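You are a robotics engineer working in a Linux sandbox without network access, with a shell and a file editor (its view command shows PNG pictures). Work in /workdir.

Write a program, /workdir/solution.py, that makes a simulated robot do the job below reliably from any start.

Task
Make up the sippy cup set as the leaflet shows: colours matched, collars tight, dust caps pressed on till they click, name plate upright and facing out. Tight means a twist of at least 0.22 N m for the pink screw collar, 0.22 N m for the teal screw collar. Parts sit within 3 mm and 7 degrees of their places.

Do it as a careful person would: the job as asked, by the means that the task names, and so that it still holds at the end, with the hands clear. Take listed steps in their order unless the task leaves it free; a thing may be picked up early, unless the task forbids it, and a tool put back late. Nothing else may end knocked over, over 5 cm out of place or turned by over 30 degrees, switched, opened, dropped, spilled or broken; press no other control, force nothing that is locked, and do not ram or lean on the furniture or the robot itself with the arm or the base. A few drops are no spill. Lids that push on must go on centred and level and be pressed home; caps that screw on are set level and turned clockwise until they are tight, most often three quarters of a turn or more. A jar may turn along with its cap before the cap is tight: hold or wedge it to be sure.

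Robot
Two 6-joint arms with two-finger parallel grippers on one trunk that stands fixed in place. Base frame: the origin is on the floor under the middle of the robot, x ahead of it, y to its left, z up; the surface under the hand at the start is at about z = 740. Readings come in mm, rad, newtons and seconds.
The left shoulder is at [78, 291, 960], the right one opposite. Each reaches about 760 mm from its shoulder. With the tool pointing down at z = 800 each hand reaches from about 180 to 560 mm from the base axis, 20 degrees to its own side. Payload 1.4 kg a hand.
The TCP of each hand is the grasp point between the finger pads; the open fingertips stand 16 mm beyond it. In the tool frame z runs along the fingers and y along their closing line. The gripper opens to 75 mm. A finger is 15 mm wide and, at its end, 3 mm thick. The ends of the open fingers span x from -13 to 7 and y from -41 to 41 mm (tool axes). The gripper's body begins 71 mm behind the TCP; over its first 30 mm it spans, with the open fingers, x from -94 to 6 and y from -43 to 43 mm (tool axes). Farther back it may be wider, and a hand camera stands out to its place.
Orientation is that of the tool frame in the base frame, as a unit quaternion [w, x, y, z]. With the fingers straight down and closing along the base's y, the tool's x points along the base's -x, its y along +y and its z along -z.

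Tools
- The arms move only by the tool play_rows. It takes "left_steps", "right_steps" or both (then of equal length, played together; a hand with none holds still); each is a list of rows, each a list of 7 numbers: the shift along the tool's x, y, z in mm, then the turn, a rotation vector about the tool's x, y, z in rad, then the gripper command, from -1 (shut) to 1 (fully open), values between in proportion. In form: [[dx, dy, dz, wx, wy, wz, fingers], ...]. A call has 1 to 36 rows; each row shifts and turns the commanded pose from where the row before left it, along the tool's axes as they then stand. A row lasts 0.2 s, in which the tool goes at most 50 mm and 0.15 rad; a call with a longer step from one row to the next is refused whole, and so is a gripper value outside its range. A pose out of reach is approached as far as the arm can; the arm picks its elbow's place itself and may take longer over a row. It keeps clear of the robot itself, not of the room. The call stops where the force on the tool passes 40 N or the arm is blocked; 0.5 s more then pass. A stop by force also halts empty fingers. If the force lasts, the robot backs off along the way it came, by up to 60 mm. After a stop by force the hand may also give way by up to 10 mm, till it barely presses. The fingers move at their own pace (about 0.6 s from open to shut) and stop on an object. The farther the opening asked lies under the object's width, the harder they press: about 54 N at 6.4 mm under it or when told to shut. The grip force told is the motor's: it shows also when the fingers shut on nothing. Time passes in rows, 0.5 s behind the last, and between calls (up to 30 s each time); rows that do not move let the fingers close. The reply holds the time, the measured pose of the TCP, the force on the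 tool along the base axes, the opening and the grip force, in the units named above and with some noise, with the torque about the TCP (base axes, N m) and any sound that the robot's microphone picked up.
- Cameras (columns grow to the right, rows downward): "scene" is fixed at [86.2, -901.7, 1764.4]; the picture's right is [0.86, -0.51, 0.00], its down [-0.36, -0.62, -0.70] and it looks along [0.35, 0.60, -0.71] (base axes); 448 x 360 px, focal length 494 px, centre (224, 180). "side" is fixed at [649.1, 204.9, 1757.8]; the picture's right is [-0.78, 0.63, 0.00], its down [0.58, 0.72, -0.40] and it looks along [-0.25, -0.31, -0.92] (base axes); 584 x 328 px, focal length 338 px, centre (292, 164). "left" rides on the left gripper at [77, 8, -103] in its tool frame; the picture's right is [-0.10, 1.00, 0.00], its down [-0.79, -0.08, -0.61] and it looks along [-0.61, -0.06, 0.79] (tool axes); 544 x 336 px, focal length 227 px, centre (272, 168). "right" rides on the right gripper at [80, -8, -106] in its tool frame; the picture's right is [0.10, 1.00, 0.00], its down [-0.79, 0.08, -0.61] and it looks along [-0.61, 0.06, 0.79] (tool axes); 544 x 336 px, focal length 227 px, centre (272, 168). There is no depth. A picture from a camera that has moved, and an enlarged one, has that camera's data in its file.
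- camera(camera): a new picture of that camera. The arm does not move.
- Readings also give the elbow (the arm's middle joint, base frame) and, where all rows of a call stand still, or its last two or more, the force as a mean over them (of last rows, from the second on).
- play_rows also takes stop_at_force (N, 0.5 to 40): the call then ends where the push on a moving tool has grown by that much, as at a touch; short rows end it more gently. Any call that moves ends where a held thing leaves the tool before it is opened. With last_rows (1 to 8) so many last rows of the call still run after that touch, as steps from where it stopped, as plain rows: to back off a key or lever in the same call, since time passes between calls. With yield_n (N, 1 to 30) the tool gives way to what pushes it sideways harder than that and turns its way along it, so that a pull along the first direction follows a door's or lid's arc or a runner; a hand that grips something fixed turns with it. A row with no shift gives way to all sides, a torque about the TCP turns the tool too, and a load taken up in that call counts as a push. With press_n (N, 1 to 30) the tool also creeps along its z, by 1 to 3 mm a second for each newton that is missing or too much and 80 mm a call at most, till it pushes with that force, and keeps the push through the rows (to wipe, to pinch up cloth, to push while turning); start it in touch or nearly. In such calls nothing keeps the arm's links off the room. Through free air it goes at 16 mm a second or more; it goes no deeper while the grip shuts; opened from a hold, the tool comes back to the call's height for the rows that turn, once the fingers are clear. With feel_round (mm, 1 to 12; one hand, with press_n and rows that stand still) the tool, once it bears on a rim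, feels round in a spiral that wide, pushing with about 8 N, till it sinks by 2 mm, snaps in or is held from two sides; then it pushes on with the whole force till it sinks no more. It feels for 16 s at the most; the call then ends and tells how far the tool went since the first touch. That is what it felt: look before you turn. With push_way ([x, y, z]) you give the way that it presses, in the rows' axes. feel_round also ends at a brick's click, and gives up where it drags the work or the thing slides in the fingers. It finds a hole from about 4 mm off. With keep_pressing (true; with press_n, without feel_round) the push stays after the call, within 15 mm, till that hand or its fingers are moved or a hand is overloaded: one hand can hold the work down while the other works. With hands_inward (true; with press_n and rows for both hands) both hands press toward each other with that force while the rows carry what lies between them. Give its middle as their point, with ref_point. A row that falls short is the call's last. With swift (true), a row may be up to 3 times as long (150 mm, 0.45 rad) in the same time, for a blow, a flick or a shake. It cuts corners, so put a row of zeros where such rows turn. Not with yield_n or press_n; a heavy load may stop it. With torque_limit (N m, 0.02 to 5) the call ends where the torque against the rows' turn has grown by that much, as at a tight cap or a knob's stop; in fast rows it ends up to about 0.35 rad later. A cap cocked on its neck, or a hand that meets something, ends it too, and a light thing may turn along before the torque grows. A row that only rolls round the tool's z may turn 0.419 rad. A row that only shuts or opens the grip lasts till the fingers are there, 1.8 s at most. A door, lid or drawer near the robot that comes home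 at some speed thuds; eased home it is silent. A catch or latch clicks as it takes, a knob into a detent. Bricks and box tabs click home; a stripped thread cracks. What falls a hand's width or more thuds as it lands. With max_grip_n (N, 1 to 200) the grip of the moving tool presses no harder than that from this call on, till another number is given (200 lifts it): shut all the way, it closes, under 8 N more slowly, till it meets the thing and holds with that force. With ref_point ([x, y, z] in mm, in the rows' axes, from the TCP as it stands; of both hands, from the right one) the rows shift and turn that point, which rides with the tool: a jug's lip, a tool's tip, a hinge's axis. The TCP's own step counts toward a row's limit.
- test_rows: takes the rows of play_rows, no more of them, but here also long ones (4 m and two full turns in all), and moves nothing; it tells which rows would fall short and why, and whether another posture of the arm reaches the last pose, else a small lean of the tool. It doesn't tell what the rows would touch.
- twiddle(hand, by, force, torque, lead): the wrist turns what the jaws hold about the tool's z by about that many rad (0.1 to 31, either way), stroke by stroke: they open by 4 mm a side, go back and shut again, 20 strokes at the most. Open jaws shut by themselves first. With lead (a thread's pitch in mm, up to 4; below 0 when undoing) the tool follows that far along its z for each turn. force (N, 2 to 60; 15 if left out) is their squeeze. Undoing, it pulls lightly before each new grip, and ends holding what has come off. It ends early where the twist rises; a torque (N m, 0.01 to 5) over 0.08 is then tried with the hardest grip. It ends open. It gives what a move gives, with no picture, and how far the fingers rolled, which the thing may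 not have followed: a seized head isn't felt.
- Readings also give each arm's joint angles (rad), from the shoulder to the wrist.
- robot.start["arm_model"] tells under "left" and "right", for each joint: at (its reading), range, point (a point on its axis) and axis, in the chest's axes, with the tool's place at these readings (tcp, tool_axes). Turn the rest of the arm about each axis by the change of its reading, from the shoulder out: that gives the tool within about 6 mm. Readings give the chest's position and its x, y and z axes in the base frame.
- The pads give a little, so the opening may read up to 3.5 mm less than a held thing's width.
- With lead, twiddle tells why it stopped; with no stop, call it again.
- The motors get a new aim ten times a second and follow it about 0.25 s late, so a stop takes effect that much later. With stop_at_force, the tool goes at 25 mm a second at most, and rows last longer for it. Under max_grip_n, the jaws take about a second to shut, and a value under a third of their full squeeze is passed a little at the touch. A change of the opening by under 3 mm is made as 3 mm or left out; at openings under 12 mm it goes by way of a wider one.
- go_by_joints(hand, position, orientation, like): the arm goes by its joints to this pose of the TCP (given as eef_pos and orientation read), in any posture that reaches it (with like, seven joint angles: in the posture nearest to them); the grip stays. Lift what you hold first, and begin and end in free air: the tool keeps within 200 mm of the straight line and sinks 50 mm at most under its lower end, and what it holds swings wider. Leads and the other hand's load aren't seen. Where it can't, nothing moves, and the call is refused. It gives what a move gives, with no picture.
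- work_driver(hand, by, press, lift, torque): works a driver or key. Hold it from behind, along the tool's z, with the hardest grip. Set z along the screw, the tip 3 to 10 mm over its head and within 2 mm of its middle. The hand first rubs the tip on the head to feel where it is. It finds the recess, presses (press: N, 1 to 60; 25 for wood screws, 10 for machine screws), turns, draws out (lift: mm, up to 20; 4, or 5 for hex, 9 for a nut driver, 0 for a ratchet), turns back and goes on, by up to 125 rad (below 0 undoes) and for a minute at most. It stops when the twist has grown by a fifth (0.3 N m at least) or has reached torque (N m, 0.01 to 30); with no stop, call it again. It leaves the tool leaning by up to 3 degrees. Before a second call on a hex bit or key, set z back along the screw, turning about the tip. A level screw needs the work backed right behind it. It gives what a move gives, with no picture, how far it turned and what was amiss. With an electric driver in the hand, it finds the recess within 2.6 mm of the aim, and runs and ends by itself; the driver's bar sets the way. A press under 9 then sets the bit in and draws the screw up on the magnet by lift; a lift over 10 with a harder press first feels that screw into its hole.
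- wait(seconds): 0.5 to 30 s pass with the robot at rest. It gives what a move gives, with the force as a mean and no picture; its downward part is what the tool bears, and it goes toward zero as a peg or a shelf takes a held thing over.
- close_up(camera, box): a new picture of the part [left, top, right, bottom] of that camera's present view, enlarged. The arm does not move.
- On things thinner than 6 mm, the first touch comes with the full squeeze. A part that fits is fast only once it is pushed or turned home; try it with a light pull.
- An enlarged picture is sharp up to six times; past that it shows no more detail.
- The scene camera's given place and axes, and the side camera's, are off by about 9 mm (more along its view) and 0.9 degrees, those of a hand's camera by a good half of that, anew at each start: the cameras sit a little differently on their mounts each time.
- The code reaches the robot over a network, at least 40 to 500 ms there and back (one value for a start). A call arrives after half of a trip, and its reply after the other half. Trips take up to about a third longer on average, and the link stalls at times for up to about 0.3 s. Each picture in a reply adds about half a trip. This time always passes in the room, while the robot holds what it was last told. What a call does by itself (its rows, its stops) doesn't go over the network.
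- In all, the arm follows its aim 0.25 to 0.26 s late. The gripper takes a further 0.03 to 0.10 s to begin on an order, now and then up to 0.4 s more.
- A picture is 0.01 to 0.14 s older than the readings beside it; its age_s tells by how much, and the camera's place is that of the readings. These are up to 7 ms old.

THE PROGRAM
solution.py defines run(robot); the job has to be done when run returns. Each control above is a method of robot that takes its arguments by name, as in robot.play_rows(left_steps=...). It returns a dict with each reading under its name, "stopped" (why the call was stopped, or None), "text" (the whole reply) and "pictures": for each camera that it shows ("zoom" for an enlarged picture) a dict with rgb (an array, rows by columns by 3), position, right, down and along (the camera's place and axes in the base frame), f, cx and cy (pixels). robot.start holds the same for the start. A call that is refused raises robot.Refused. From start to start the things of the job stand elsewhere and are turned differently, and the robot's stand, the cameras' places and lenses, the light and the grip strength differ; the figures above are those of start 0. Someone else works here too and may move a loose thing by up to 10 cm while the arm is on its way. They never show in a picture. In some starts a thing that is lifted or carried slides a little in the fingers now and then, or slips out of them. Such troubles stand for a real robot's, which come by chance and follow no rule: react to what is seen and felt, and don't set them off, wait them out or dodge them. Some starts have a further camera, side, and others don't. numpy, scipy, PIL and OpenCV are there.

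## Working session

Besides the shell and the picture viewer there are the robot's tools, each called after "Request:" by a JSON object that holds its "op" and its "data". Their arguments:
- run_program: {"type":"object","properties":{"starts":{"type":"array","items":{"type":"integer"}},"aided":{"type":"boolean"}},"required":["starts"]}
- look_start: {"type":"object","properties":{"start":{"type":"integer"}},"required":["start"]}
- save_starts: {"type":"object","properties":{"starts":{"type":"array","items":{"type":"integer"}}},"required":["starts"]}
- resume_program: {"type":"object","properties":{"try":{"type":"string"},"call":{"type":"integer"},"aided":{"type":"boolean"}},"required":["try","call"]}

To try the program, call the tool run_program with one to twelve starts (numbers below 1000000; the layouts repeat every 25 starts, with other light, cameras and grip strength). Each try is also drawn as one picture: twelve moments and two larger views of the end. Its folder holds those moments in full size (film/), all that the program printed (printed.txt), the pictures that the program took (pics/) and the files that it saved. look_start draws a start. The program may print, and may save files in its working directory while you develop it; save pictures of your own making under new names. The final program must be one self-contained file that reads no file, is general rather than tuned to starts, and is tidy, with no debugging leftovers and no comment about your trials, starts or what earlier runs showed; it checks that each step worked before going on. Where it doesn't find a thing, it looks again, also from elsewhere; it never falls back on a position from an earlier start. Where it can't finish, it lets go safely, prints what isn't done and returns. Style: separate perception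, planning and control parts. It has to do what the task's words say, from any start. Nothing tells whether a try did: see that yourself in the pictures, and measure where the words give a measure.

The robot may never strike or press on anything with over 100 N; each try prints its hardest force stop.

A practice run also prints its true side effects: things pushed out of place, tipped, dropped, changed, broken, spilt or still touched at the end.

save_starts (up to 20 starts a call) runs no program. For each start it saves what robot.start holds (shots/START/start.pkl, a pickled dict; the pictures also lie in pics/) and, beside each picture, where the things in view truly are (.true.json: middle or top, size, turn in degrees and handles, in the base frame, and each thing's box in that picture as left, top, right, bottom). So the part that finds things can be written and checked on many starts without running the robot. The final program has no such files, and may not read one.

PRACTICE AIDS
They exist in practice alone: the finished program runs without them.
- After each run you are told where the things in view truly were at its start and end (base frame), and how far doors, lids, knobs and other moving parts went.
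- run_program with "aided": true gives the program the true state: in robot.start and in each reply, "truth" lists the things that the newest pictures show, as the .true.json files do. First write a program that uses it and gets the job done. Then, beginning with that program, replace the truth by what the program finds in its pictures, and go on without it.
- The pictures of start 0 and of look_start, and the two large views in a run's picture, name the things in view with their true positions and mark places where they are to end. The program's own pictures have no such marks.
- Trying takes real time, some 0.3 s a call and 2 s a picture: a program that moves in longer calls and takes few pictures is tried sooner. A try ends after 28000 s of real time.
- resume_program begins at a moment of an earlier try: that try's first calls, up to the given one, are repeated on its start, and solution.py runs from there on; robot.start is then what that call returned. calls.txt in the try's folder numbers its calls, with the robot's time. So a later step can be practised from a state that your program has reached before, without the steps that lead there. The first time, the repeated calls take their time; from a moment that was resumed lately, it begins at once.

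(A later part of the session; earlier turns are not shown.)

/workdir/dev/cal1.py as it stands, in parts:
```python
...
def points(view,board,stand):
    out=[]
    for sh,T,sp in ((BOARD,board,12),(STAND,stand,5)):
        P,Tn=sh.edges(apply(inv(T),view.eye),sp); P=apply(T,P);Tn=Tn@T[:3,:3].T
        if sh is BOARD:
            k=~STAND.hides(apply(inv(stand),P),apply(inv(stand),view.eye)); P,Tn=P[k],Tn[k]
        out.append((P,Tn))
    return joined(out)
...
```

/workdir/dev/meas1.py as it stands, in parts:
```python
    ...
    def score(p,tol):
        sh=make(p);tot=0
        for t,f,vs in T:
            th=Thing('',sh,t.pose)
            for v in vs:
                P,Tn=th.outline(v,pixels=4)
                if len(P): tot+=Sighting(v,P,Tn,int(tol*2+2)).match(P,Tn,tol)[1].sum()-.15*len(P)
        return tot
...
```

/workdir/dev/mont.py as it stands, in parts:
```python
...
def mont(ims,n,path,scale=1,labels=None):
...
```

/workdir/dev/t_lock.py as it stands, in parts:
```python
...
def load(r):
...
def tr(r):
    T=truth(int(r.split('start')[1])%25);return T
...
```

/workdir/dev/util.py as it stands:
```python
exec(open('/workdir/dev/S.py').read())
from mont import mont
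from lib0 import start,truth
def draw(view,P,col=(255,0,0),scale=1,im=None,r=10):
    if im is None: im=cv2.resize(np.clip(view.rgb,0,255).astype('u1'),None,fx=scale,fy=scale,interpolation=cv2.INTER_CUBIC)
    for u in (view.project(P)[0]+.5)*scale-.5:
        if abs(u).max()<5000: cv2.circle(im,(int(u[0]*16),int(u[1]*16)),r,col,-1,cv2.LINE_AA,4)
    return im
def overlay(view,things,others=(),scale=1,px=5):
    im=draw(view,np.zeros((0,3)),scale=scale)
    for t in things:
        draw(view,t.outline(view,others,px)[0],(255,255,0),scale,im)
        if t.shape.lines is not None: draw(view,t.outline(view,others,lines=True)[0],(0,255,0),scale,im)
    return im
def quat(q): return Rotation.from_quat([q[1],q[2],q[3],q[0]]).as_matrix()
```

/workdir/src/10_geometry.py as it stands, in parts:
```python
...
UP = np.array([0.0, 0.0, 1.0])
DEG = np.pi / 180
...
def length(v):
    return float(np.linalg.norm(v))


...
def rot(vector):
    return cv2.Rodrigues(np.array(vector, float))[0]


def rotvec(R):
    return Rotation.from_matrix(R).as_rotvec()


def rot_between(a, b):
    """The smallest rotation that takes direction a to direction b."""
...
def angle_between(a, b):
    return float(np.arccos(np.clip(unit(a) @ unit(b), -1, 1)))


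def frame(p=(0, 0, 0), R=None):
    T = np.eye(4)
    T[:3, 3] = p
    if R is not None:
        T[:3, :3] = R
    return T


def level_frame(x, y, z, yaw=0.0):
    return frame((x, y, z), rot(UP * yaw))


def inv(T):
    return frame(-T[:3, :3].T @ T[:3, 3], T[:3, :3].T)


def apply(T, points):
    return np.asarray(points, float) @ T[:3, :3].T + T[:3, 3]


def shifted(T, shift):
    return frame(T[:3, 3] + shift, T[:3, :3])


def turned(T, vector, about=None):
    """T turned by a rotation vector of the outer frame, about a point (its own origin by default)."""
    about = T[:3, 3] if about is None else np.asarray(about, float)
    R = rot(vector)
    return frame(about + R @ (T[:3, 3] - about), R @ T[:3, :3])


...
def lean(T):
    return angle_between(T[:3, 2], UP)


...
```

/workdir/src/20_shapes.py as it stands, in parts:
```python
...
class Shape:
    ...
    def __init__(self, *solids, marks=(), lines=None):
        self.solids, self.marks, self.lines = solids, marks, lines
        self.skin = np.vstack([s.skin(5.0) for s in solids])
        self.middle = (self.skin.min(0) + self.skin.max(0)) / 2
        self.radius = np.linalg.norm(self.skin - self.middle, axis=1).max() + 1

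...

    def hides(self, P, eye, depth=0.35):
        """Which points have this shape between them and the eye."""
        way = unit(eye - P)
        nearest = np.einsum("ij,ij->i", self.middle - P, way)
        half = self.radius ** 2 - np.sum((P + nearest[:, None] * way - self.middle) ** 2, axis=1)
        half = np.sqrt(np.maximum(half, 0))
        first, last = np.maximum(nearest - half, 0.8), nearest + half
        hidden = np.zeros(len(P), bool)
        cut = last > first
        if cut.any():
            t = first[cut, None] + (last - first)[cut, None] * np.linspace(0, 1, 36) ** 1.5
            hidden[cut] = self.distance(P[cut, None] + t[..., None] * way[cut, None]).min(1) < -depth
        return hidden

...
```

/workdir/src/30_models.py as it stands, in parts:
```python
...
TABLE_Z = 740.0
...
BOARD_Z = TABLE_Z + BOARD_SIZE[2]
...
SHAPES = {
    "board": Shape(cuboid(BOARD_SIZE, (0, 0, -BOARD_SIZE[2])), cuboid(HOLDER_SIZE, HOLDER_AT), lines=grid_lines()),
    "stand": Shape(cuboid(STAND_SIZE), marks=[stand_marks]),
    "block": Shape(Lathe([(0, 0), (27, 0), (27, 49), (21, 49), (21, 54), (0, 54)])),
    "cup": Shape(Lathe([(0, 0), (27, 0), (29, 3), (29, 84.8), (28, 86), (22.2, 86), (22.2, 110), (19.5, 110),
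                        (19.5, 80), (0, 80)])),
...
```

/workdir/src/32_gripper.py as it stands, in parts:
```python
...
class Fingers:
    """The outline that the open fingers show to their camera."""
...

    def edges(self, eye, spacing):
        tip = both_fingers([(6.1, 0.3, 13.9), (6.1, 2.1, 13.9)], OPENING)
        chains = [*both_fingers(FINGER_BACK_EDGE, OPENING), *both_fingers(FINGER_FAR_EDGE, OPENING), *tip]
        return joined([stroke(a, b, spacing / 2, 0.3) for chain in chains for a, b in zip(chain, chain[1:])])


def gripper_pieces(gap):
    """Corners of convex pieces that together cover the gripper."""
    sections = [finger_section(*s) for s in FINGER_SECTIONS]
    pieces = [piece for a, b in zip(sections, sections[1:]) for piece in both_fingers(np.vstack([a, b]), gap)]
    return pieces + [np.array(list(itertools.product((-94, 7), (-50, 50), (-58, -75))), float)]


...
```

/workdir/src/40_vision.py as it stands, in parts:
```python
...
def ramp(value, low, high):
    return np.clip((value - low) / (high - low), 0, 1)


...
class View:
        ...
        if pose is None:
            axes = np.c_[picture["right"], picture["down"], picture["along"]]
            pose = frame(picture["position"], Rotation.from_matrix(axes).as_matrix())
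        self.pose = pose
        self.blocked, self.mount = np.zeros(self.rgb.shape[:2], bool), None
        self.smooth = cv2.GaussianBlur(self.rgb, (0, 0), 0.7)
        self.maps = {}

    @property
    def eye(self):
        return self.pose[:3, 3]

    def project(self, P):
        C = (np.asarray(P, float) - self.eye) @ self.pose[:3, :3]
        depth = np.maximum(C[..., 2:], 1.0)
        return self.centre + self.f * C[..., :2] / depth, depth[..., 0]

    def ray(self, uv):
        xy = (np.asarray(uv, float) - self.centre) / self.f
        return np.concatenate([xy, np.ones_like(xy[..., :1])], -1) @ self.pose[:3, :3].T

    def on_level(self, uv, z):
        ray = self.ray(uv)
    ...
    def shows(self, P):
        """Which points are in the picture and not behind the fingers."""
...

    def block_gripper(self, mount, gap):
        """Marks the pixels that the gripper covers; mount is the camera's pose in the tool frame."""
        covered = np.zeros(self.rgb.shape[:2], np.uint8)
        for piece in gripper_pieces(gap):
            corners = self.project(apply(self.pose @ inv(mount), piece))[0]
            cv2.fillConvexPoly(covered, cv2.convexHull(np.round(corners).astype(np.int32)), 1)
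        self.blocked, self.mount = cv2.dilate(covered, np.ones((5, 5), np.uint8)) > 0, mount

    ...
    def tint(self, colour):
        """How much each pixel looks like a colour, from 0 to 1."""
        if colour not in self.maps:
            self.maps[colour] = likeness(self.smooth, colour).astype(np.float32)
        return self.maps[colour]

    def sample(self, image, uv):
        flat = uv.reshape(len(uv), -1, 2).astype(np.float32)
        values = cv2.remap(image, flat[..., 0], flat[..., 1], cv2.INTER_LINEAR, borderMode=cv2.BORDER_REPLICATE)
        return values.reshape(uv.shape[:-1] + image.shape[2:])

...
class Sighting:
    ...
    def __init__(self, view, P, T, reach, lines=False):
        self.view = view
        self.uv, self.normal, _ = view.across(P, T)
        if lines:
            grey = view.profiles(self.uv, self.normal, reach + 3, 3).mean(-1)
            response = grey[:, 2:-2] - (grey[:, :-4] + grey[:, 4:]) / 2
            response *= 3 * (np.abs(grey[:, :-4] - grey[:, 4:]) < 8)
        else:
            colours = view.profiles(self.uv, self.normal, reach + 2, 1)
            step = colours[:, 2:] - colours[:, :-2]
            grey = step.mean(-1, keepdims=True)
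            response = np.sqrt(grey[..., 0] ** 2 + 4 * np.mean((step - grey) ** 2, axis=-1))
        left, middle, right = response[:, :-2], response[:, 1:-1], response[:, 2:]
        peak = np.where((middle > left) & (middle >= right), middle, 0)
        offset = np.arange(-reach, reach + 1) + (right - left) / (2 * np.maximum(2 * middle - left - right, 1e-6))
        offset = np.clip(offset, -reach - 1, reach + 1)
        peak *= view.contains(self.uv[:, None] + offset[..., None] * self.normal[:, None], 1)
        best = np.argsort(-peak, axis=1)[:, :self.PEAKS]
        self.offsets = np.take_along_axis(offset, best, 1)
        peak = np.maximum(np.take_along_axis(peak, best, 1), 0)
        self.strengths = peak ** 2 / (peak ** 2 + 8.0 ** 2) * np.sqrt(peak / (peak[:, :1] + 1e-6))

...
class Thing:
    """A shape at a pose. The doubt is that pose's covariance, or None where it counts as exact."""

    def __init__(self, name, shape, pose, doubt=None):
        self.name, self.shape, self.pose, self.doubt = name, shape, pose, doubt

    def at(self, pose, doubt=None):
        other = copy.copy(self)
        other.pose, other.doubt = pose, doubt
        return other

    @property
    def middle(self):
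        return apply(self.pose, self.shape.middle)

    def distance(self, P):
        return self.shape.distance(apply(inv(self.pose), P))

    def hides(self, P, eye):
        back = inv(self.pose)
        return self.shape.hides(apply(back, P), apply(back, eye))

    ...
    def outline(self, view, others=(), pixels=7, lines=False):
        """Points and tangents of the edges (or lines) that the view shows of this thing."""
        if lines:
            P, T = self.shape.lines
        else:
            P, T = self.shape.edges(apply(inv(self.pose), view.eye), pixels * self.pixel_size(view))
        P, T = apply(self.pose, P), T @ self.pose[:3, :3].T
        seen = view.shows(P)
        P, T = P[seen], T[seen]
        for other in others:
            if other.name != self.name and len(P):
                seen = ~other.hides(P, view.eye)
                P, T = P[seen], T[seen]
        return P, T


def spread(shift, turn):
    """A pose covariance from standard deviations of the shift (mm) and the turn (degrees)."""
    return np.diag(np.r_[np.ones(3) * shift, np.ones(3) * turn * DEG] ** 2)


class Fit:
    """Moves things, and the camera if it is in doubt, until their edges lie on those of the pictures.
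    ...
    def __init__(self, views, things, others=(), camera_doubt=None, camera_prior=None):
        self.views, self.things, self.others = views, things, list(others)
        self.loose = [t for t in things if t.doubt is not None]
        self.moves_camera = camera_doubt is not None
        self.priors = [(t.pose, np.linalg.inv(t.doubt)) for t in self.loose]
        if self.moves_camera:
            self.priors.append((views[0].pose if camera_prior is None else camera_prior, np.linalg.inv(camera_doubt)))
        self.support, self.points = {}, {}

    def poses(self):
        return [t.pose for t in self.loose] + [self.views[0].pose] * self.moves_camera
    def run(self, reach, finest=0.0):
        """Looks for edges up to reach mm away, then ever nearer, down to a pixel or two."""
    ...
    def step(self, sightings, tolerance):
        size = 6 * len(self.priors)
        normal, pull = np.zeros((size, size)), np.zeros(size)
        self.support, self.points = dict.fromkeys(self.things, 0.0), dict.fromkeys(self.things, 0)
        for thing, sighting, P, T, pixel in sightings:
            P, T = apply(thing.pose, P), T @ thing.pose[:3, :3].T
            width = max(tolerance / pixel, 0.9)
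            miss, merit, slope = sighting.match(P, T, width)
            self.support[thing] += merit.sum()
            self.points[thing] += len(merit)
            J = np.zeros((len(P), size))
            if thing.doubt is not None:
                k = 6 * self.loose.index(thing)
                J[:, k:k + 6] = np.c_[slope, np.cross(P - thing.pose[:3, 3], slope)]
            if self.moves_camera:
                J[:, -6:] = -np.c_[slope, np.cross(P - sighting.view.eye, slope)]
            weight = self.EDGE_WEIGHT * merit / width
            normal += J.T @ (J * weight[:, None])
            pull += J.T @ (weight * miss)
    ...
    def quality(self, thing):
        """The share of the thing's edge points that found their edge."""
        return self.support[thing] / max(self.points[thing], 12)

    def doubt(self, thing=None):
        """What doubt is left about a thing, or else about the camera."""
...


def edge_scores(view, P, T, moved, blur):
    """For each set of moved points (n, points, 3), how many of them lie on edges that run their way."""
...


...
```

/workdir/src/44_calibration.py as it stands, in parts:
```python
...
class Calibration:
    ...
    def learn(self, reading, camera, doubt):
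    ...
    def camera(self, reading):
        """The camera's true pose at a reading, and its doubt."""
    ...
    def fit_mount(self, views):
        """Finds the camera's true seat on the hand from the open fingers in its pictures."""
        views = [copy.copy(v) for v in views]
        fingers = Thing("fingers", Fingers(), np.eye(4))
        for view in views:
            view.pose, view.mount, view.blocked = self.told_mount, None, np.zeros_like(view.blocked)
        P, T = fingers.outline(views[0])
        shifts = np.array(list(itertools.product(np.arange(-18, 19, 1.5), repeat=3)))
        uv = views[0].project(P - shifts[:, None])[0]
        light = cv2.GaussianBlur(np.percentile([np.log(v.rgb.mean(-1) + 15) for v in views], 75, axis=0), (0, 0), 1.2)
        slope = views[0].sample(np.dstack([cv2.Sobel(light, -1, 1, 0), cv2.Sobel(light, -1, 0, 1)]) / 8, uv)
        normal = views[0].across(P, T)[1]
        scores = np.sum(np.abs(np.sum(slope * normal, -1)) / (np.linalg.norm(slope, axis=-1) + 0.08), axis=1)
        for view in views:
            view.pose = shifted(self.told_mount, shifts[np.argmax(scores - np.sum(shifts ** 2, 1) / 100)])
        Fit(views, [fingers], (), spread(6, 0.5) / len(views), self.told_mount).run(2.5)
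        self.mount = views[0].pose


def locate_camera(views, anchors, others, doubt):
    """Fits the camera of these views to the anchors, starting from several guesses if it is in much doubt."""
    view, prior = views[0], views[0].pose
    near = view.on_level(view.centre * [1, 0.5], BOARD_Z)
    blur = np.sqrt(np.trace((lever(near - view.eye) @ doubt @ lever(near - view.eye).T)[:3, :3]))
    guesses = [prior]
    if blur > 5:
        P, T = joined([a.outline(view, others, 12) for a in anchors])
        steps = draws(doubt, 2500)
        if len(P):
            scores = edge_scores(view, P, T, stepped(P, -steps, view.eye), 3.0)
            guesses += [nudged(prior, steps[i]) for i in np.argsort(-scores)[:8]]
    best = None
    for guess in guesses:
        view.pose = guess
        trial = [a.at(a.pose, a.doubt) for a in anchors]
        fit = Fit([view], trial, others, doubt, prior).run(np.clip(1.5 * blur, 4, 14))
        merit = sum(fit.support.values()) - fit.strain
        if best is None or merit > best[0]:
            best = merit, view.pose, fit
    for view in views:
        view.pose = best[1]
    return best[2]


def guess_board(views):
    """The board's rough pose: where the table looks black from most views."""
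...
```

View /workdir/tmp/a.png

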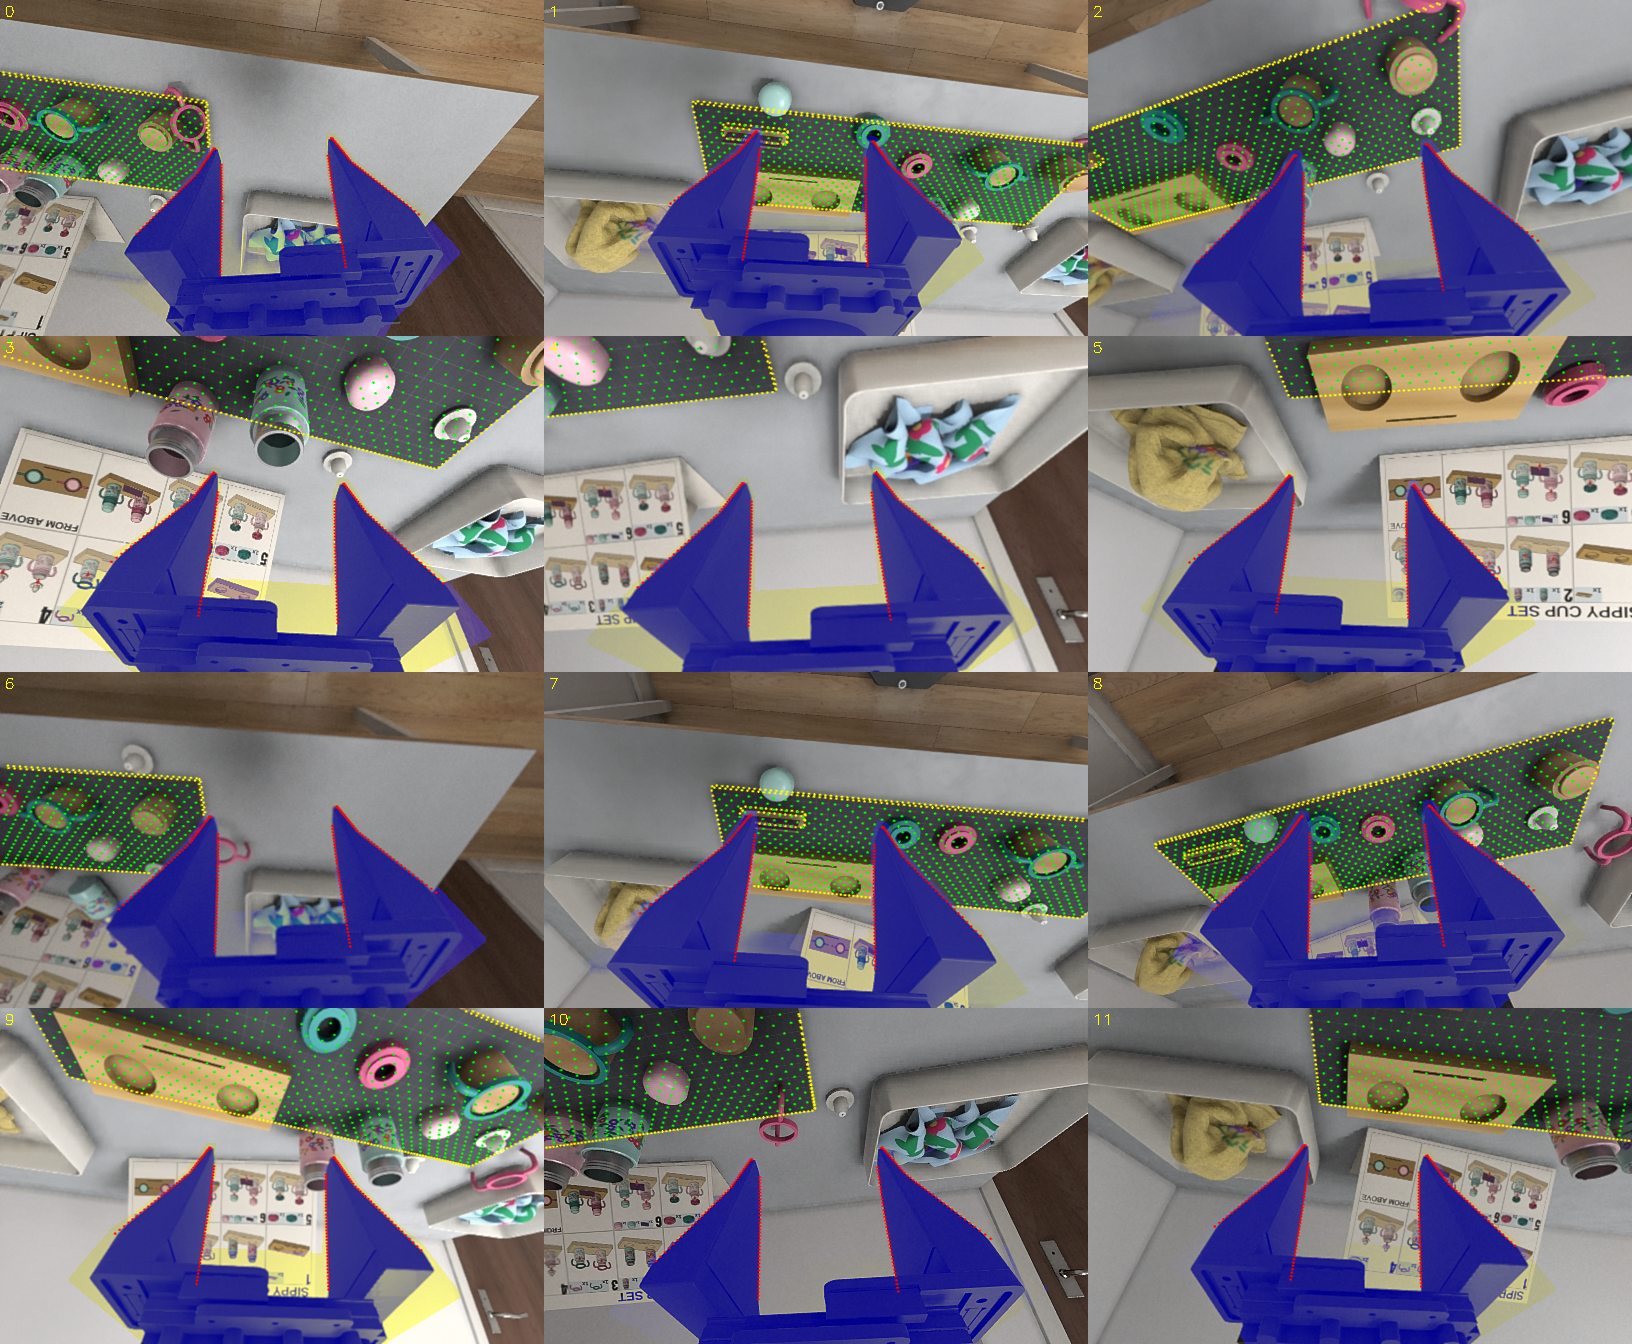

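```bash
cd /workdir && python3 - <<'EOF'
s=open('/workdir/src/40_vision.py').read()
s=s.replace('''        self.support, self.points = {}, {}

''','''
''')
s=s.replace('''        self.support, self.points = dict.fromkeys(self.things, 0.0), dict.fromkeys(self.things, 0)
''','''        self.support, self.tally = 0.0, {t.name: np.zeros(2) for t in self.things}
''')
s=s.replace('''            self.support[thing] += merit.sum()
            self.points[thing] += len(merit)
''','''            self.support += merit.sum()
            if not sighting.lines:
                self.tally[thing.name] += merit.sum(), len(merit)
''')
s=s.replace('''        return self.support[thing] / max(self.points[thing], 12)
''','''        found, sought = self.tally[thing.name]
        return found / (sought + 8)
''')
s=s.replace('''        self.view = view
        self.uv, self.normal''','''        self.view, self.lines = view, lines
        self.uv, self.normal''')
s=s.replace('''    """A shape at a pose. The doubt is that pose's covariance, or None where it counts as exact."""

    def __init__(self, name, shape, pose, doubt=None):
        self.name, self.shape, self.pose, self.doubt = name, shape, pose, doubt
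''','''    """A thing of some kind at a pose. The doubt is that pose's covariance, or None where it counts as exact."""

    def __init__(self, name, kind, pose=None, doubt=None, colour=None):
        self.name, self.kind, self.shape, self.colour = name, kind, SHAPES[kind], colour
        self.pose, self.doubt = pose, doubt
''')
s=s.replace('''    def distance(self, P):
        return self.shape.distance(apply(inv(self.pose), P))
''','''    @property
    def skin(self):
        return apply(self.pose, self.shape.skin)

    def distance(self, P):
        return self.shape.distance(apply(inv(self.pose), P))
''')
s=s.replace('''        seen = view.shows(P)
        P, T = P[seen], T[seen]
        for other in others:
            if other.name != self.name and len(P):
                seen = ~other.hides(P, view.eye)
                P, T = P[seen], T[seen]
        return P, T
''','''        seen = view.sees(P, [other for other in others if other.name != self.name])
        return P[seen], T[seen]
''')
s=s.replace('''    def block_gripper(''','''    def sees(self, P, things):
        """Which points are shown and not behind any of these things."""
        seen = self.shows(P)
        for thing in things:
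            if seen.any():
                seen[seen] = ~thing.hides(P[seen], self.eye)
        return seen

    def block_gripper(''')
open('/workdir/src/40_vision.py','w').write(s)
s=open('/workdir/src/44_calibration.py').read()
s=s.replace('Thing("fingers", Fingers(), np.eye(4))','Thing("fingers", "fingers", np.eye(4))').replace("sum(fit.support.values())","fit.support")
open('/workdir/src/44_calibration.py','w').write(s)
s=open('/workdir/src/32_gripper.py').read()
s=s.replace('''def gripper_pieces''','''SHAPES["fingers"] = Fingers()


def gripper_pieces''')
open('/workdir/src/32_gripper.py','w').write(s)
s=open('/workdir/src/20_shapes.py').read()
s=s.replace('''        self.skin = np.vstack([s.skin(5.0) for s in solids])
''','''        skins = [s.skin(5.0) for s in solids]
        self.skin = np.vstack(skins)
        self.sparse = self.skin[np.random.default_rng(0).permutation(len(self.skin))[:120]]
''').replace('''        skins = [s.skin(5.0) for s in solids]
        self.skin = np.vstack(skins)
''','''        self.skin = np.vstack([s.skin(5.0) for s in solids])
''')
s=s.replace('''    def hides(self, P, eye, depth=0.35):
        """Which points have this shape between them and the eye."""
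''','''    def hides(self, P, eye, depth=0.35):
        """Which points have this shape between them and the eye."""
        if len(self.solids) > 1 and all(isinstance(s, Box) for s in self.solids) or isinstance(self.solids[0], Box):
            return np.any([s.hides(P, eye, depth) for s in self.solids], axis=0)
''').replace("if len(self.solids) > 1 and all(isinstance(s, Box) for s in self.solids) or isinstance(self.solids[0], Box):","if all(isinstance(s, Box) for s in self.solids):")
s=s.replace('''    def edges(self, eye, spacing):
        strokes = []
        ends, facing''','''    def hides(self, P, eye, depth):
        way = eye - P + 1e-9
        a, b = (self.low + depth - P) / way, (self.high - depth - P) / way
        return np.maximum(np.minimum(a, b).max(1), 0) < np.minimum(np.maximum(a, b).min(1), 1)

    def edges(self, eye, spacing):
        strokes = []
        ends, facing''')
open('/workdir/src/20_shapes.py','w').write(s)
EOF
cat > src/46_finding.py <<'EOF'
# ======================================================================
# Perception: finding a thing in located pictures, however it lies.
# ======================================================================

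# How each kind can come to rest: its tilt about its own x in degrees, and how many headings to try.
RESTS = {
    "stand": [(0, 72)],
    "block": [(0, 1)],
    "cup": [(0, 1), (70, 16), (90, 16), (180, 1)],
    "ring": [(0, 24), (35, 18), (62, 24), (180, 24)],
    "spout": [(0, 1), (22, 6), (50, 8), (120, 12)],
    "collar": [(0, 1), (18, 6), (90, 8), (162, 6), (180, 1)],
    "cap": [(0, 1), (20, 6), (90, 8), (160, 6), (180, 1)],
    "plate": [(0, 24), (90, 24), (-90, 24)],
}
ROUND = ("block", "cup", "spout", "collar", "cap")


def clearance(P, things):
    """How far each point is from the table and these things."""
    gaps = P[..., 2] - TABLE_Z
    for thing in things:
        near = np.linalg.norm(P - thing.middle, axis=-1) < thing.shape.radius + 40
        if near.any():
            gaps[near] = np.minimum(gaps[near], thing.distance(P[near]))
    return gaps


def hunches(views, colour, others, most=5):
    """Places where this colour shows from most sides, the likeliest first."""
    P = np.stack(np.meshgrid(np.arange(190, 760, 6.0), np.arange(-680, 680, 6.0), [755, 772, 795], indexing="ij"), -1)
    P = P.reshape(len(P), -1, 3)
    votes, seen = np.zeros(P.shape[:2]), np.full(P.shape[:2], 0.6)
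    for view in views:
        uv, depth = view.project(P)
        weight = view.shows(P) * (depth < 520)
        votes += weight * view.sample(view.tint(colour), uv)
        seen += weight
    share = (votes / seen * (clearance(P, others) > 2)).reshape(len(P), -1, 3).max(-1) ** 2
    share, P = cv2.GaussianBlur(share, (0, 0), 2.2), P[:, 1::3]
    peaks = (share == ndimage.maximum_filter(share, 7)) & (share > max(0.01, 0.06 * share.max()))
    return P[peaks][np.argsort(-share[peaks])[:most]]


def best_views(views, place, others, most=4):
    """The views that show most of the room about a place, and from near."""
    P = place + np.array(list(itertools.product((-20, 0, 20), (-20, 0, 20), (-8, 12))))
    worth = np.array([v.sees(P, others).mean() ** 2 * v.f ** 0.5 / length(v.eye - place) for v in views])
    return [views[i] for i in np.argsort(-worth)[:most] if worth[i] > 0.15 * worth.max()]


def paint(thing, view):
    """Sample points of a thing, and the colour that they should have in this view."""
    P = apply(thing.pose, thing.shape.sparse)
    from_behind = thing.kind == "plate" and apply(inv(thing.pose), view.eye)[1] > 0
    return P, "wood" if from_behind else thing.colour


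def colour_share(thing, views, others):
    right, seen = 0.0, 10.0
    for view in views:
        P, colour = paint(thing, view)
        P = P[view.sees(P, [other for other in others if other.name != thing.name])]
        if len(P):
            right, seen = right + view.sample(view.tint(colour), view.project(P)[0]).sum(), seen + len(P)
    return right / seen


def rough_poses(thing, place, views, others):
    """For each way that the thing can rest, its best pose near a place and a score."""
    steps = np.arange(-24, 25, 4.0) * (3.5 if thing.kind == "stand" else 1)
    shifts = np.array(list(itertools.product(steps, steps, (0.0, 9.0))))
    if thing.kind == "stand":
        shifts = shifts[shifts[:, 2] > 0]
    for tilt, count in RESTS[thing.kind]:
        for yaw in np.arange(count if thing.kind != "ring" or tilt % 180 else count // 2) * 2 * np.pi / count:
            R = rot(UP * yaw) @ rot([tilt * DEG, 0, 0])
            foot = np.r_[(place - R @ thing.shape.middle)[:2], TABLE_Z - (thing.shape.skin @ R[2]).min()]
            trial = thing.at(frame(foot, R))
            edges, colours, edge_count, colour_count = 0.0, 0.0, 10, 10
            for view in views:
                P, T = trial.outline(view, (), 7 + thing.shape.radius / 12)
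                if len(P):
                    edges += edge_scores(view, P, T, P + shifts[:, None], 2.0)
                    edge_count += len(P)
                P, colour = paint(trial, view)
                P = P[:40][view.shows(P[:40])]
                if len(P):
                    colours += view.sample(view.tint(colour), view.project(P + shifts[:, None])[0]).sum(1)
                    colour_count += len(P)
            scores = np.zeros(len(shifts)) + edges / edge_count + 0.5 * colours / colour_count
            yield scores.max(), shifted(trial.pose, shifts[scores.argmax()])


def stood(thing, others):
    """The thing with its doubt, and set exactly level where it plainly stands on a level."""
    if lean(thing.pose) < 7 * DEG and thing.kind != "ring":
        for level in (TABLE_Z, BOARD_Z):
            pose = turned(thing.pose, rotvec(rot_between(thing.pose[:3, 2], UP)), thing.middle)
            if abs(pose[2, 3] - level) < 3:
                pose[2, 3] = level
                if abs(clearance(thing.at(pose).skin, [o for o in others if o.kind == "board"]).min()) < 0.5:
                    return thing.at(pose, spread((2, 2, 0.3), (0.3, 0.3, 3)))
    return thing.at(thing.pose, spread(2, 3))


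def judge(thing, views, others, reach):
    """Fits a thing from a rough pose. Gives it back with how believable the result is."""
    others = [other for other in others if other.name != thing.name]
    thing = thing.at(thing.pose, spread(6, 3 if thing.kind in ("stand", "block") else 12))
    Fit(views, [thing], others).run(reach)
    thing = stood(thing, others)
    quality = Fit(views, [thing], others).run(2).quality(thing)
    hover = abs(clearance(thing.skin, others).min())
    plain = 0.3 if thing.kind == "spout" else 0.6
    return quality * min(1, colour_share(thing, views, others) / plain) * ramp(hover, 14, 3), thing


def candidates(thing, views, others, places=None):
    """Believable poses of a thing, with their scores, the best first."""
    others = [other for other in others if other.name != thing.name]
    found = []
    for place in hunches(views, thing.colour, others, 8 if thing.kind == "spout" else 4) if places is None else places:
        near = best_views(views, place, others)
        if near:
            rough = sorted(rough_poses(thing, place, near, others), key=lambda r: -r[0])
            found += [(score, pose, near) for score, pose in rough[:3]]
    found = sorted(found, key=lambda r: -r[0])[:8]
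    return sorted((judge(thing.at(pose), near, others, 12 if thing.kind == "stand" else 6) for _, pose, near in found),
                  key=lambda r: -r[0])
EOF
cat > dev/t_find.py <<'EOF'
from t_lock import *
import os
def prep(r):
    D=load(r);B=guess_board(D['left'][1]+D['right'][1]);board=Thing('board','board',B)
    for side,(cal,vs,R) in D.items():
        for i in (1,0,2,4,3,5):
            v=vs[i];v.pose,d=cal.camera(R[i]);f=locate_camera([v],[board],[],d);cal.learn(R[i],v.pose,f.doubt())
    return D,board
NM={'stand':'stand','block':'block','cup':'sippy cup','ring':'ring','spout':'spout','collar':'collar','cap':'dust cap','plate':'plate'}
ORDER=[('stand','wood'),('block','wood'),('block','wood'),('cup','pale pink'),('cup','pale teal'),('ring','pink'),('ring','teal'),('collar','pink'),('collar','teal'),('cap','pale pink'),('cap','pale teal'),('plate','purple'),('spout','white'),('spout','white')]
if __name__=='__main__':
 ims=[]
 for r in sorted(glob.glob('/workdir/runs/01[12]*'))[int(sys.argv[1]):int(sys.argv[2])]:
    D,board=prep(r);views=D['left'][1]+D['right'][1];T=tr(r);b=[t['centre'] for t in T if 'board' in t['name']] or [[493,-125]]
    W=level_frame(*b[0][:2],749,-90*DEG)@inv(board.pose);world=[board];o=r[-8:];t0=time.time()
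    for n,(k,c) in enumerate(ORDER):
        C=candidates(Thing(k+str(n),k,colour=c),views,world)
        if not C: o+=f' | {k} NONE';continue
        s,t=C[0];world.append(t);m=apply(W,apply(t.pose,[0,0,27]) if k=='ring' else t.middle)
        e=min(((length(m-x['centre']),x.get('tilt',0)) for x in T if NM[k] in x['name'] and 'leaf' not in x['name'] and (c[-4:] not in('pink','teal') or c[-4:] in x['name'])),default=(-1,0))
        s2=max([x for x,u in C if length(u.middle-t.middle)>15 or angle_between(u.pose[:3,2],t.pose[:3,2])>.4],default=0)
        o+=f' | {k} {s:.2f}/{s2:.2f} e{e[0]:.0f}'+(f' t{lean(t.pose)/DEG:.0f}/{e[1]}' if abs(lean(t.pose)/DEG-e[1])>3 else '')
    print(o,'T%.0f'%(time.time()-t0),flush=True);ims+=[overlay(views[i],world[1:],world) for i in (2,4,10)]
 mont(ims,3,'/workdir/tmp/a%s.png'%sys.argv[1])
EOF
cd dev && export OMP_NUM_THREADS=1 OPENBLAS_NUM_THREADS=1 && (python3 t_find.py 0 5 > /tmp/o1 2>&1 & python3 t_find.py 5 11 > /tmp/o2 2>&1; wait; cat /tmp/o1 /tmp/o2)
```

```text
1_start1 | stand 0.68/0.19 e0 | block 0.58/0.10 e1 | block 0.14/0.10 e722 | cup 0.47/0.39 e0 | cup 0.28/0.25 e6 t179/0 | ring 0.58/0.24 e2 | ring 0.21/0.18 e230 t175/0 | collar 0.65/0.09 e1 | collar 0.61/0.18 e1 | cap 0.45/0.00 e7 t176/0 | cap 0.41/0.39 e7 t169/11 | plate 0.17/0.09 e5 t4/0 | spout 0.23/0.20 e519 t23/0 | spout 0.26/0.20 e573 t123/0 T30
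_start15 | stand 0.72/0.08 e1 | block 0.60/0.11 e0 | block 0.22/0.11 e690 | cup 0.37/0.34 e1 | cup 0.38/0.28 e1 | ring 0.55/0.21 e1 | ring 0.18/0.11 e213 t178/0 | collar 0.59/0.07 e1 | collar 0.63/0.06 e1 | cap 0.41/0.01 e8 t179/0 | cap 0.39/0.21 e8 t163/19 | plate 0.07/0.04 e372 | spout 0.21/0.21 e328 t52/0 | spout 0.21/0.19 e401 t49/0 T28
1_start8 | stand 0.73/0.05 e1 | block 0.50/0.04 e1 | block 0.22/0.04 e692 | cup 0.41/0.36 e1 | cup 0.32/0.29 e1 | ring 0.44/0.24 e4 | ring 0.19/0.10 e211 t175/0 | collar 0.62/0.42 e1 | collar 0.53/0.10 e1 | cap 0.41/0.02 e8 t177/0 | cap 0.40/0.19 e8 t178/0 | plate 0.09/0.05 e376 | spout 0.20/0.17 e436 t19/0 | spout 0.17/0.16 e300 t52/0 T25
1_start9 | stand 0.71/0.00 e1 | block 0.39/0.17 e1 | block 0.17/0.08 e752 | cup 0.43/0.33 e1 | cup 0.26/0.23 e21 | ring 0.61/0.20 e2 | ring 0.30/0.22 e582 t31/0 | collar 0.56/0.06 e1 | collar 0.59/0.19 e1 | cap 0.38/0.00 e6 t176/0 | cap 0.41/0.20 e6 t166/13 | plate 0.22/0.06 e0 | spout 0.25/0.22 e332 t23/0 | spout 0.22/0.22 e790 t49/0 T25
start103 | stand 0.77/0.10 e1 | block 0.61/0.11 e1 | block 0.11/0.04 e759 | cup 0.34/0.29 e1 | cup 0.31/0.29 e6 t180/0 | ring 0.72/0.24 e1 | ring 0.21/0.16 e212 t178/0 | collar 0.65/0.05 e1 | collar 0.59/0.17 e1 | cap 0.40/0.00 e8 t177/0 | cap 0.37/0.34 e812 t22/0 | plate 0.27/0.27 e377 t93/0 | spout 0.29/0.13 e436 | spout 0.39/0.13 e436 T26
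start104 | stand 0.72/0.26 e1 | block 0.62/0.09 e2 | block 0.40/0.09 e149 | cup 0.42/0.39 e1 | cup 0.30/0.29 e1 | ring 0.71/0.19 e3 | ring 0.20/0.18 e233 t179/0 | collar 0.52/0.02 e1 | collar 0.59/0.16 e2 | cap 0.40/0.00 e7 t175/0 | cap 0.34/0.33 e962 t19/0 | plate 0.27/0.22 e2 | spout 0.36/0.13 e556 t26/0 | spout 0.39/0.13 e559 t28/0 T29
start105 | stand 0.66/0.09 e5 | block 0.62/0.09 e1 | block 0.09/0.09 e770 | cup 0.26/0.24 e1 | cup 0.33/0.30 e6 t179/0 | ring 0.62/0.22 e2 | ring 0.20/0.18 e231 t177/0 | collar 0.50/0.08 e1 | collar 0.46/0.15 e1 | cap 0.46/0.06 e7 t177/0 | cap 0.31/0.12 e6 t177/0 | plate 0.26/0.25 e370 t95/0 | spout 0.11/0.09 e304 t111/0 | spout 0.18/0.14 e336 t47/0 T27
start107 | stand 0.71/0.04 e1 | block 0.62/0.05 e0 | block 0.18/0.05 e685 | cup 0.50/0.35 e1 | cup 0.36/0.28 e6 t180/0 | ring 0.57/0.19 e1 | ring 0.19/0.16 e210 t178/0 | collar 0.58/0.01 e1 | collar 0.56/0.16 e1 | cap 0.38/0.04 e7 t178/0 | cap 0.38/0.29 e7 t171/12 | plate 0.32/0.18 e389 t79/0 | spout 0.32/0.30 e356 t41/5 | spout 0.30/0.25 e192 t49/0 T25
start114 | stand 0.70/0.23 e1 | block 0.64/0.06 e1 | block 0.10/0.06 e162 | cup 0.51/0.44 e1 | cup 0.60/0.29 e1 | ring 0.78/0.23 e1 | ring 0.23/0.21 e491 t37/0 | collar 0.65/0.10 e1 | collar 0.56/0.18 e1 | cap 0.46/0.08 e7 t175/0 | cap 0.37/0.23 e6 t178/0 | plate 0.30/0.25 e2 t4/0 | spout 0.26/0.20 e346 t47/0 | spout 0.20/0.14 e235 t49/0 T27
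start118 | stand 0.70/0.03 e0 | block 0.61/0.06 e0 | block 0.08/0.06 e591 | cup 0.42/0.37 e1 | cup 0.30/0.28 e6 t179/0 | ring 0.66/0.30 e1 | ring 0.24/0.12 e209 t177/0 | collar 0.56/0.09 e1 | collar 0.56/0.08 e1 | cap 0.36/0.00 e7 t177/0 | cap 0.37/0.34 e9 t177/0 | plate 0.10/0.09 e14 | spout 0.33/0.23 e312 t41/18 | spout 0.23/0.22 e210 t46/18 T27
start122 | stand 0.71/0.07 e1 | block 0.60/0.03 e0 | block 0.20/0.03 e692 | cup 0.43/0.32 e1 | cup 0.33/0.32 e7 t180/0 | ring 0.70/0.22 e1 | ring 0.22/0.21 e524 t35/0 | collar 0.60/0.05 e1 | collar 0.57/0.19 e1 | cap 0.40/0.06 e7 t178/0 | cap 0.41/0.31 e9 t178/0 | plate 0.06/0.05 e330 | spout 0.30/0.24 e382 t24/0 | spout 0.32/0.14 e406 t41/0 T26
```

```bash
cd /workdir/dev && cat > /tmp/q.py <<'EOF'
import sys; sys.path.insert(0,'/workdir/dev')
from t_find import *
r='/workdir/runs/012_start107'
D,board=prep(r);views=D['left'][1]+D['right'][1];T=tr(r);world=[board]
W=level_frame(435,-115,749,-90*DEG)@inv(board.pose)
for k,c in (('cap','pale pink'),('cup','pale teal')):
    t=Thing('x',k,colour=c);H=hunches(views,c,world);print(apply(W,H))
    near=best_views(views,H[0] if k=='cup' else H[1],world)
    print([(round(s,2),round(lean(p)/DEG)) for s,p in rough_poses(t,H[0] if k=='cup' else H[1],near,world)])
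    print([(round(s,2),round(lean(u.pose)/DEG)) for s,u in candidates(t,views,world)])
for c in('white','purple','wood'): print(c,apply(W,hunches(views,c,world,10)).round().tolist())
t=Thing('x','cap',inv(W)@level_frame(451,87,749));u=Thing('y','cup',inv(W)@level_frame(493,-25,749))
ims=[overlay(views[i],[t,u],scale=2)[:400,200:900] for i in (2,3)]+[cv2.resize((np.dstack([views[i].tint(c) for c in('white','purple','white')])*255).astype('u1'),None,fx=1.2,fy=1.2) for i in (1,4,7,10)]
mont(ims,2,'/workdir/tmp/a.png')
EOF
python3 /tmp/q.py
```

```text
[[ 455.89 -110.45  772.  ]
 [ 444.71   87.32  772.  ]
 [ 367.15 -388.87  772.  ]
 [ 657.62  -21.14  772.  ]
 [ 660.6  -135.1   772.  ]]
[(np.float64(1.18), 0), (np.float64(1.17), 20), (np.float64(1.18), 20), (np.float64(1.2), 20), (np.float64(1.13), 20), (np.float64(1.13), 20), (np.float64(1.13), 20), (np.float64(0.84), 90), (np.float64(0.75), 90), (np.float64(0.7), 90), (np.float64(0.9), 90), (np.float64(0.92), 90), (np.float64(0.84), 90), (np.float64(1.16), 90), (np.float64(0.89), 90), (np.float64(1.24), 160), (np.float64(1.28), 160), (np.float64(1.25), 160), (np.float64(1.18), 160), (np.float64(1.18), 160), (np.float64(1.26), 160), (np.float64(1.31), 180)]
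[(np.float64(0.38), 178), (np.float64(0.32), 173), (np.float64(0.3), 167), (np.float64(0.16), 19), (np.float64(0.16), 21), (np.float64(0.16), 174), (np.float64(0.04), 23), (np.float64(0.03), 86)]
[[ 477.52  -19.85  772.  ]
 [ 306.07 -348.46  772.  ]
 [ 640.31  410.55  772.  ]
 [ 613.81  505.89  772.  ]
 [ 652.72  -63.28  772.  ]]
[(np.float64(0.84), 0), (np.float64(0.26), 70), (np.float64(0.29), 70), (np.float64(0.27), 70), (np.float64(0.28), 70), (np.float64(0.29), 70), (np.float64(0.27), 70), (np.float64(0.23), 70), (np.float64(0.23), 70), (np.float64(0.29), 70), (np.float64(0.29), 70), (np.float64(0.38), 70), (np.float64(0.34), 70), (np.float64(0.27), 70), (np.float64(0.29), 70), (np.float64(0.23), 70), (np.float64(0.27), 70), (np.float64(0.3), 90), (np.float64(0.25), 90), (np.float64(0.22), 90), (np.float64(0.23), 90), (np.float64(0.24), 90), (np.float64(0.24), 90), (np.float64(0.29), 90), (np.float64(0.25), 90), (np.float64(0.33), 90), (np.float64(0.28), 90), (np.float64(0.33), 90), (np.float64(0.32), 90), (np.float64(0.28), 90), (np.float64(0.31), 90), (np.float64(0.33), 90), (np.float64(0.28), 90), (np.float64(0.55), 180)]
[(np.float64(0.29), 180), (np.float64(0.27), 0), (np.float64(0.17), 70), (np.float64(0.14), 91), (np.float64(0.11), 90), (np.float64(0.1), 88), (np.float64(0.1), 89), (np.float64(0.08), 94)]
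white [[645.0, -226.0, 772.0], [643.0, -154.0, 772.0], [622.0, -22.0, 772.0], [619.0, 74.0, 772.0], [549.0, 474.0, 772.0], [558.0, 588.0, 772.0], [636.0, -556.0, 772.0], [741.0, 17.0, 772.0], [533.0, -523.0, 772.0], [759.0, -667.0, 772.0]]
purple [[634.0, -34.0, 772.0], [590.0, -629.0, 772.0], [615.0, -670.0, 772.0], [660.0, -129.0, 772.0], [693.0, 466.0, 772.0], [368.0, -431.0, 772.0], [657.0, 447.0, 772.0], [462.0, -128.0, 772.0], [367.0, -377.0, 772.0], [478.0, -38.0, 772.0]]
wood [[471.0, -242.0, 772.0], [476.0, -404.0, 772.0], [370.0, 187.0, 772.0], [602.0, -629.0, 772.0], [675.0, -243.0, 772.0], [706.0, -254.0, 772.0], [368.0, 37.0, 772.0], [206.0, 33.0, 772.0], [679.0, -153.0, 772.0], [172.0, 182.0, 772.0]]
```

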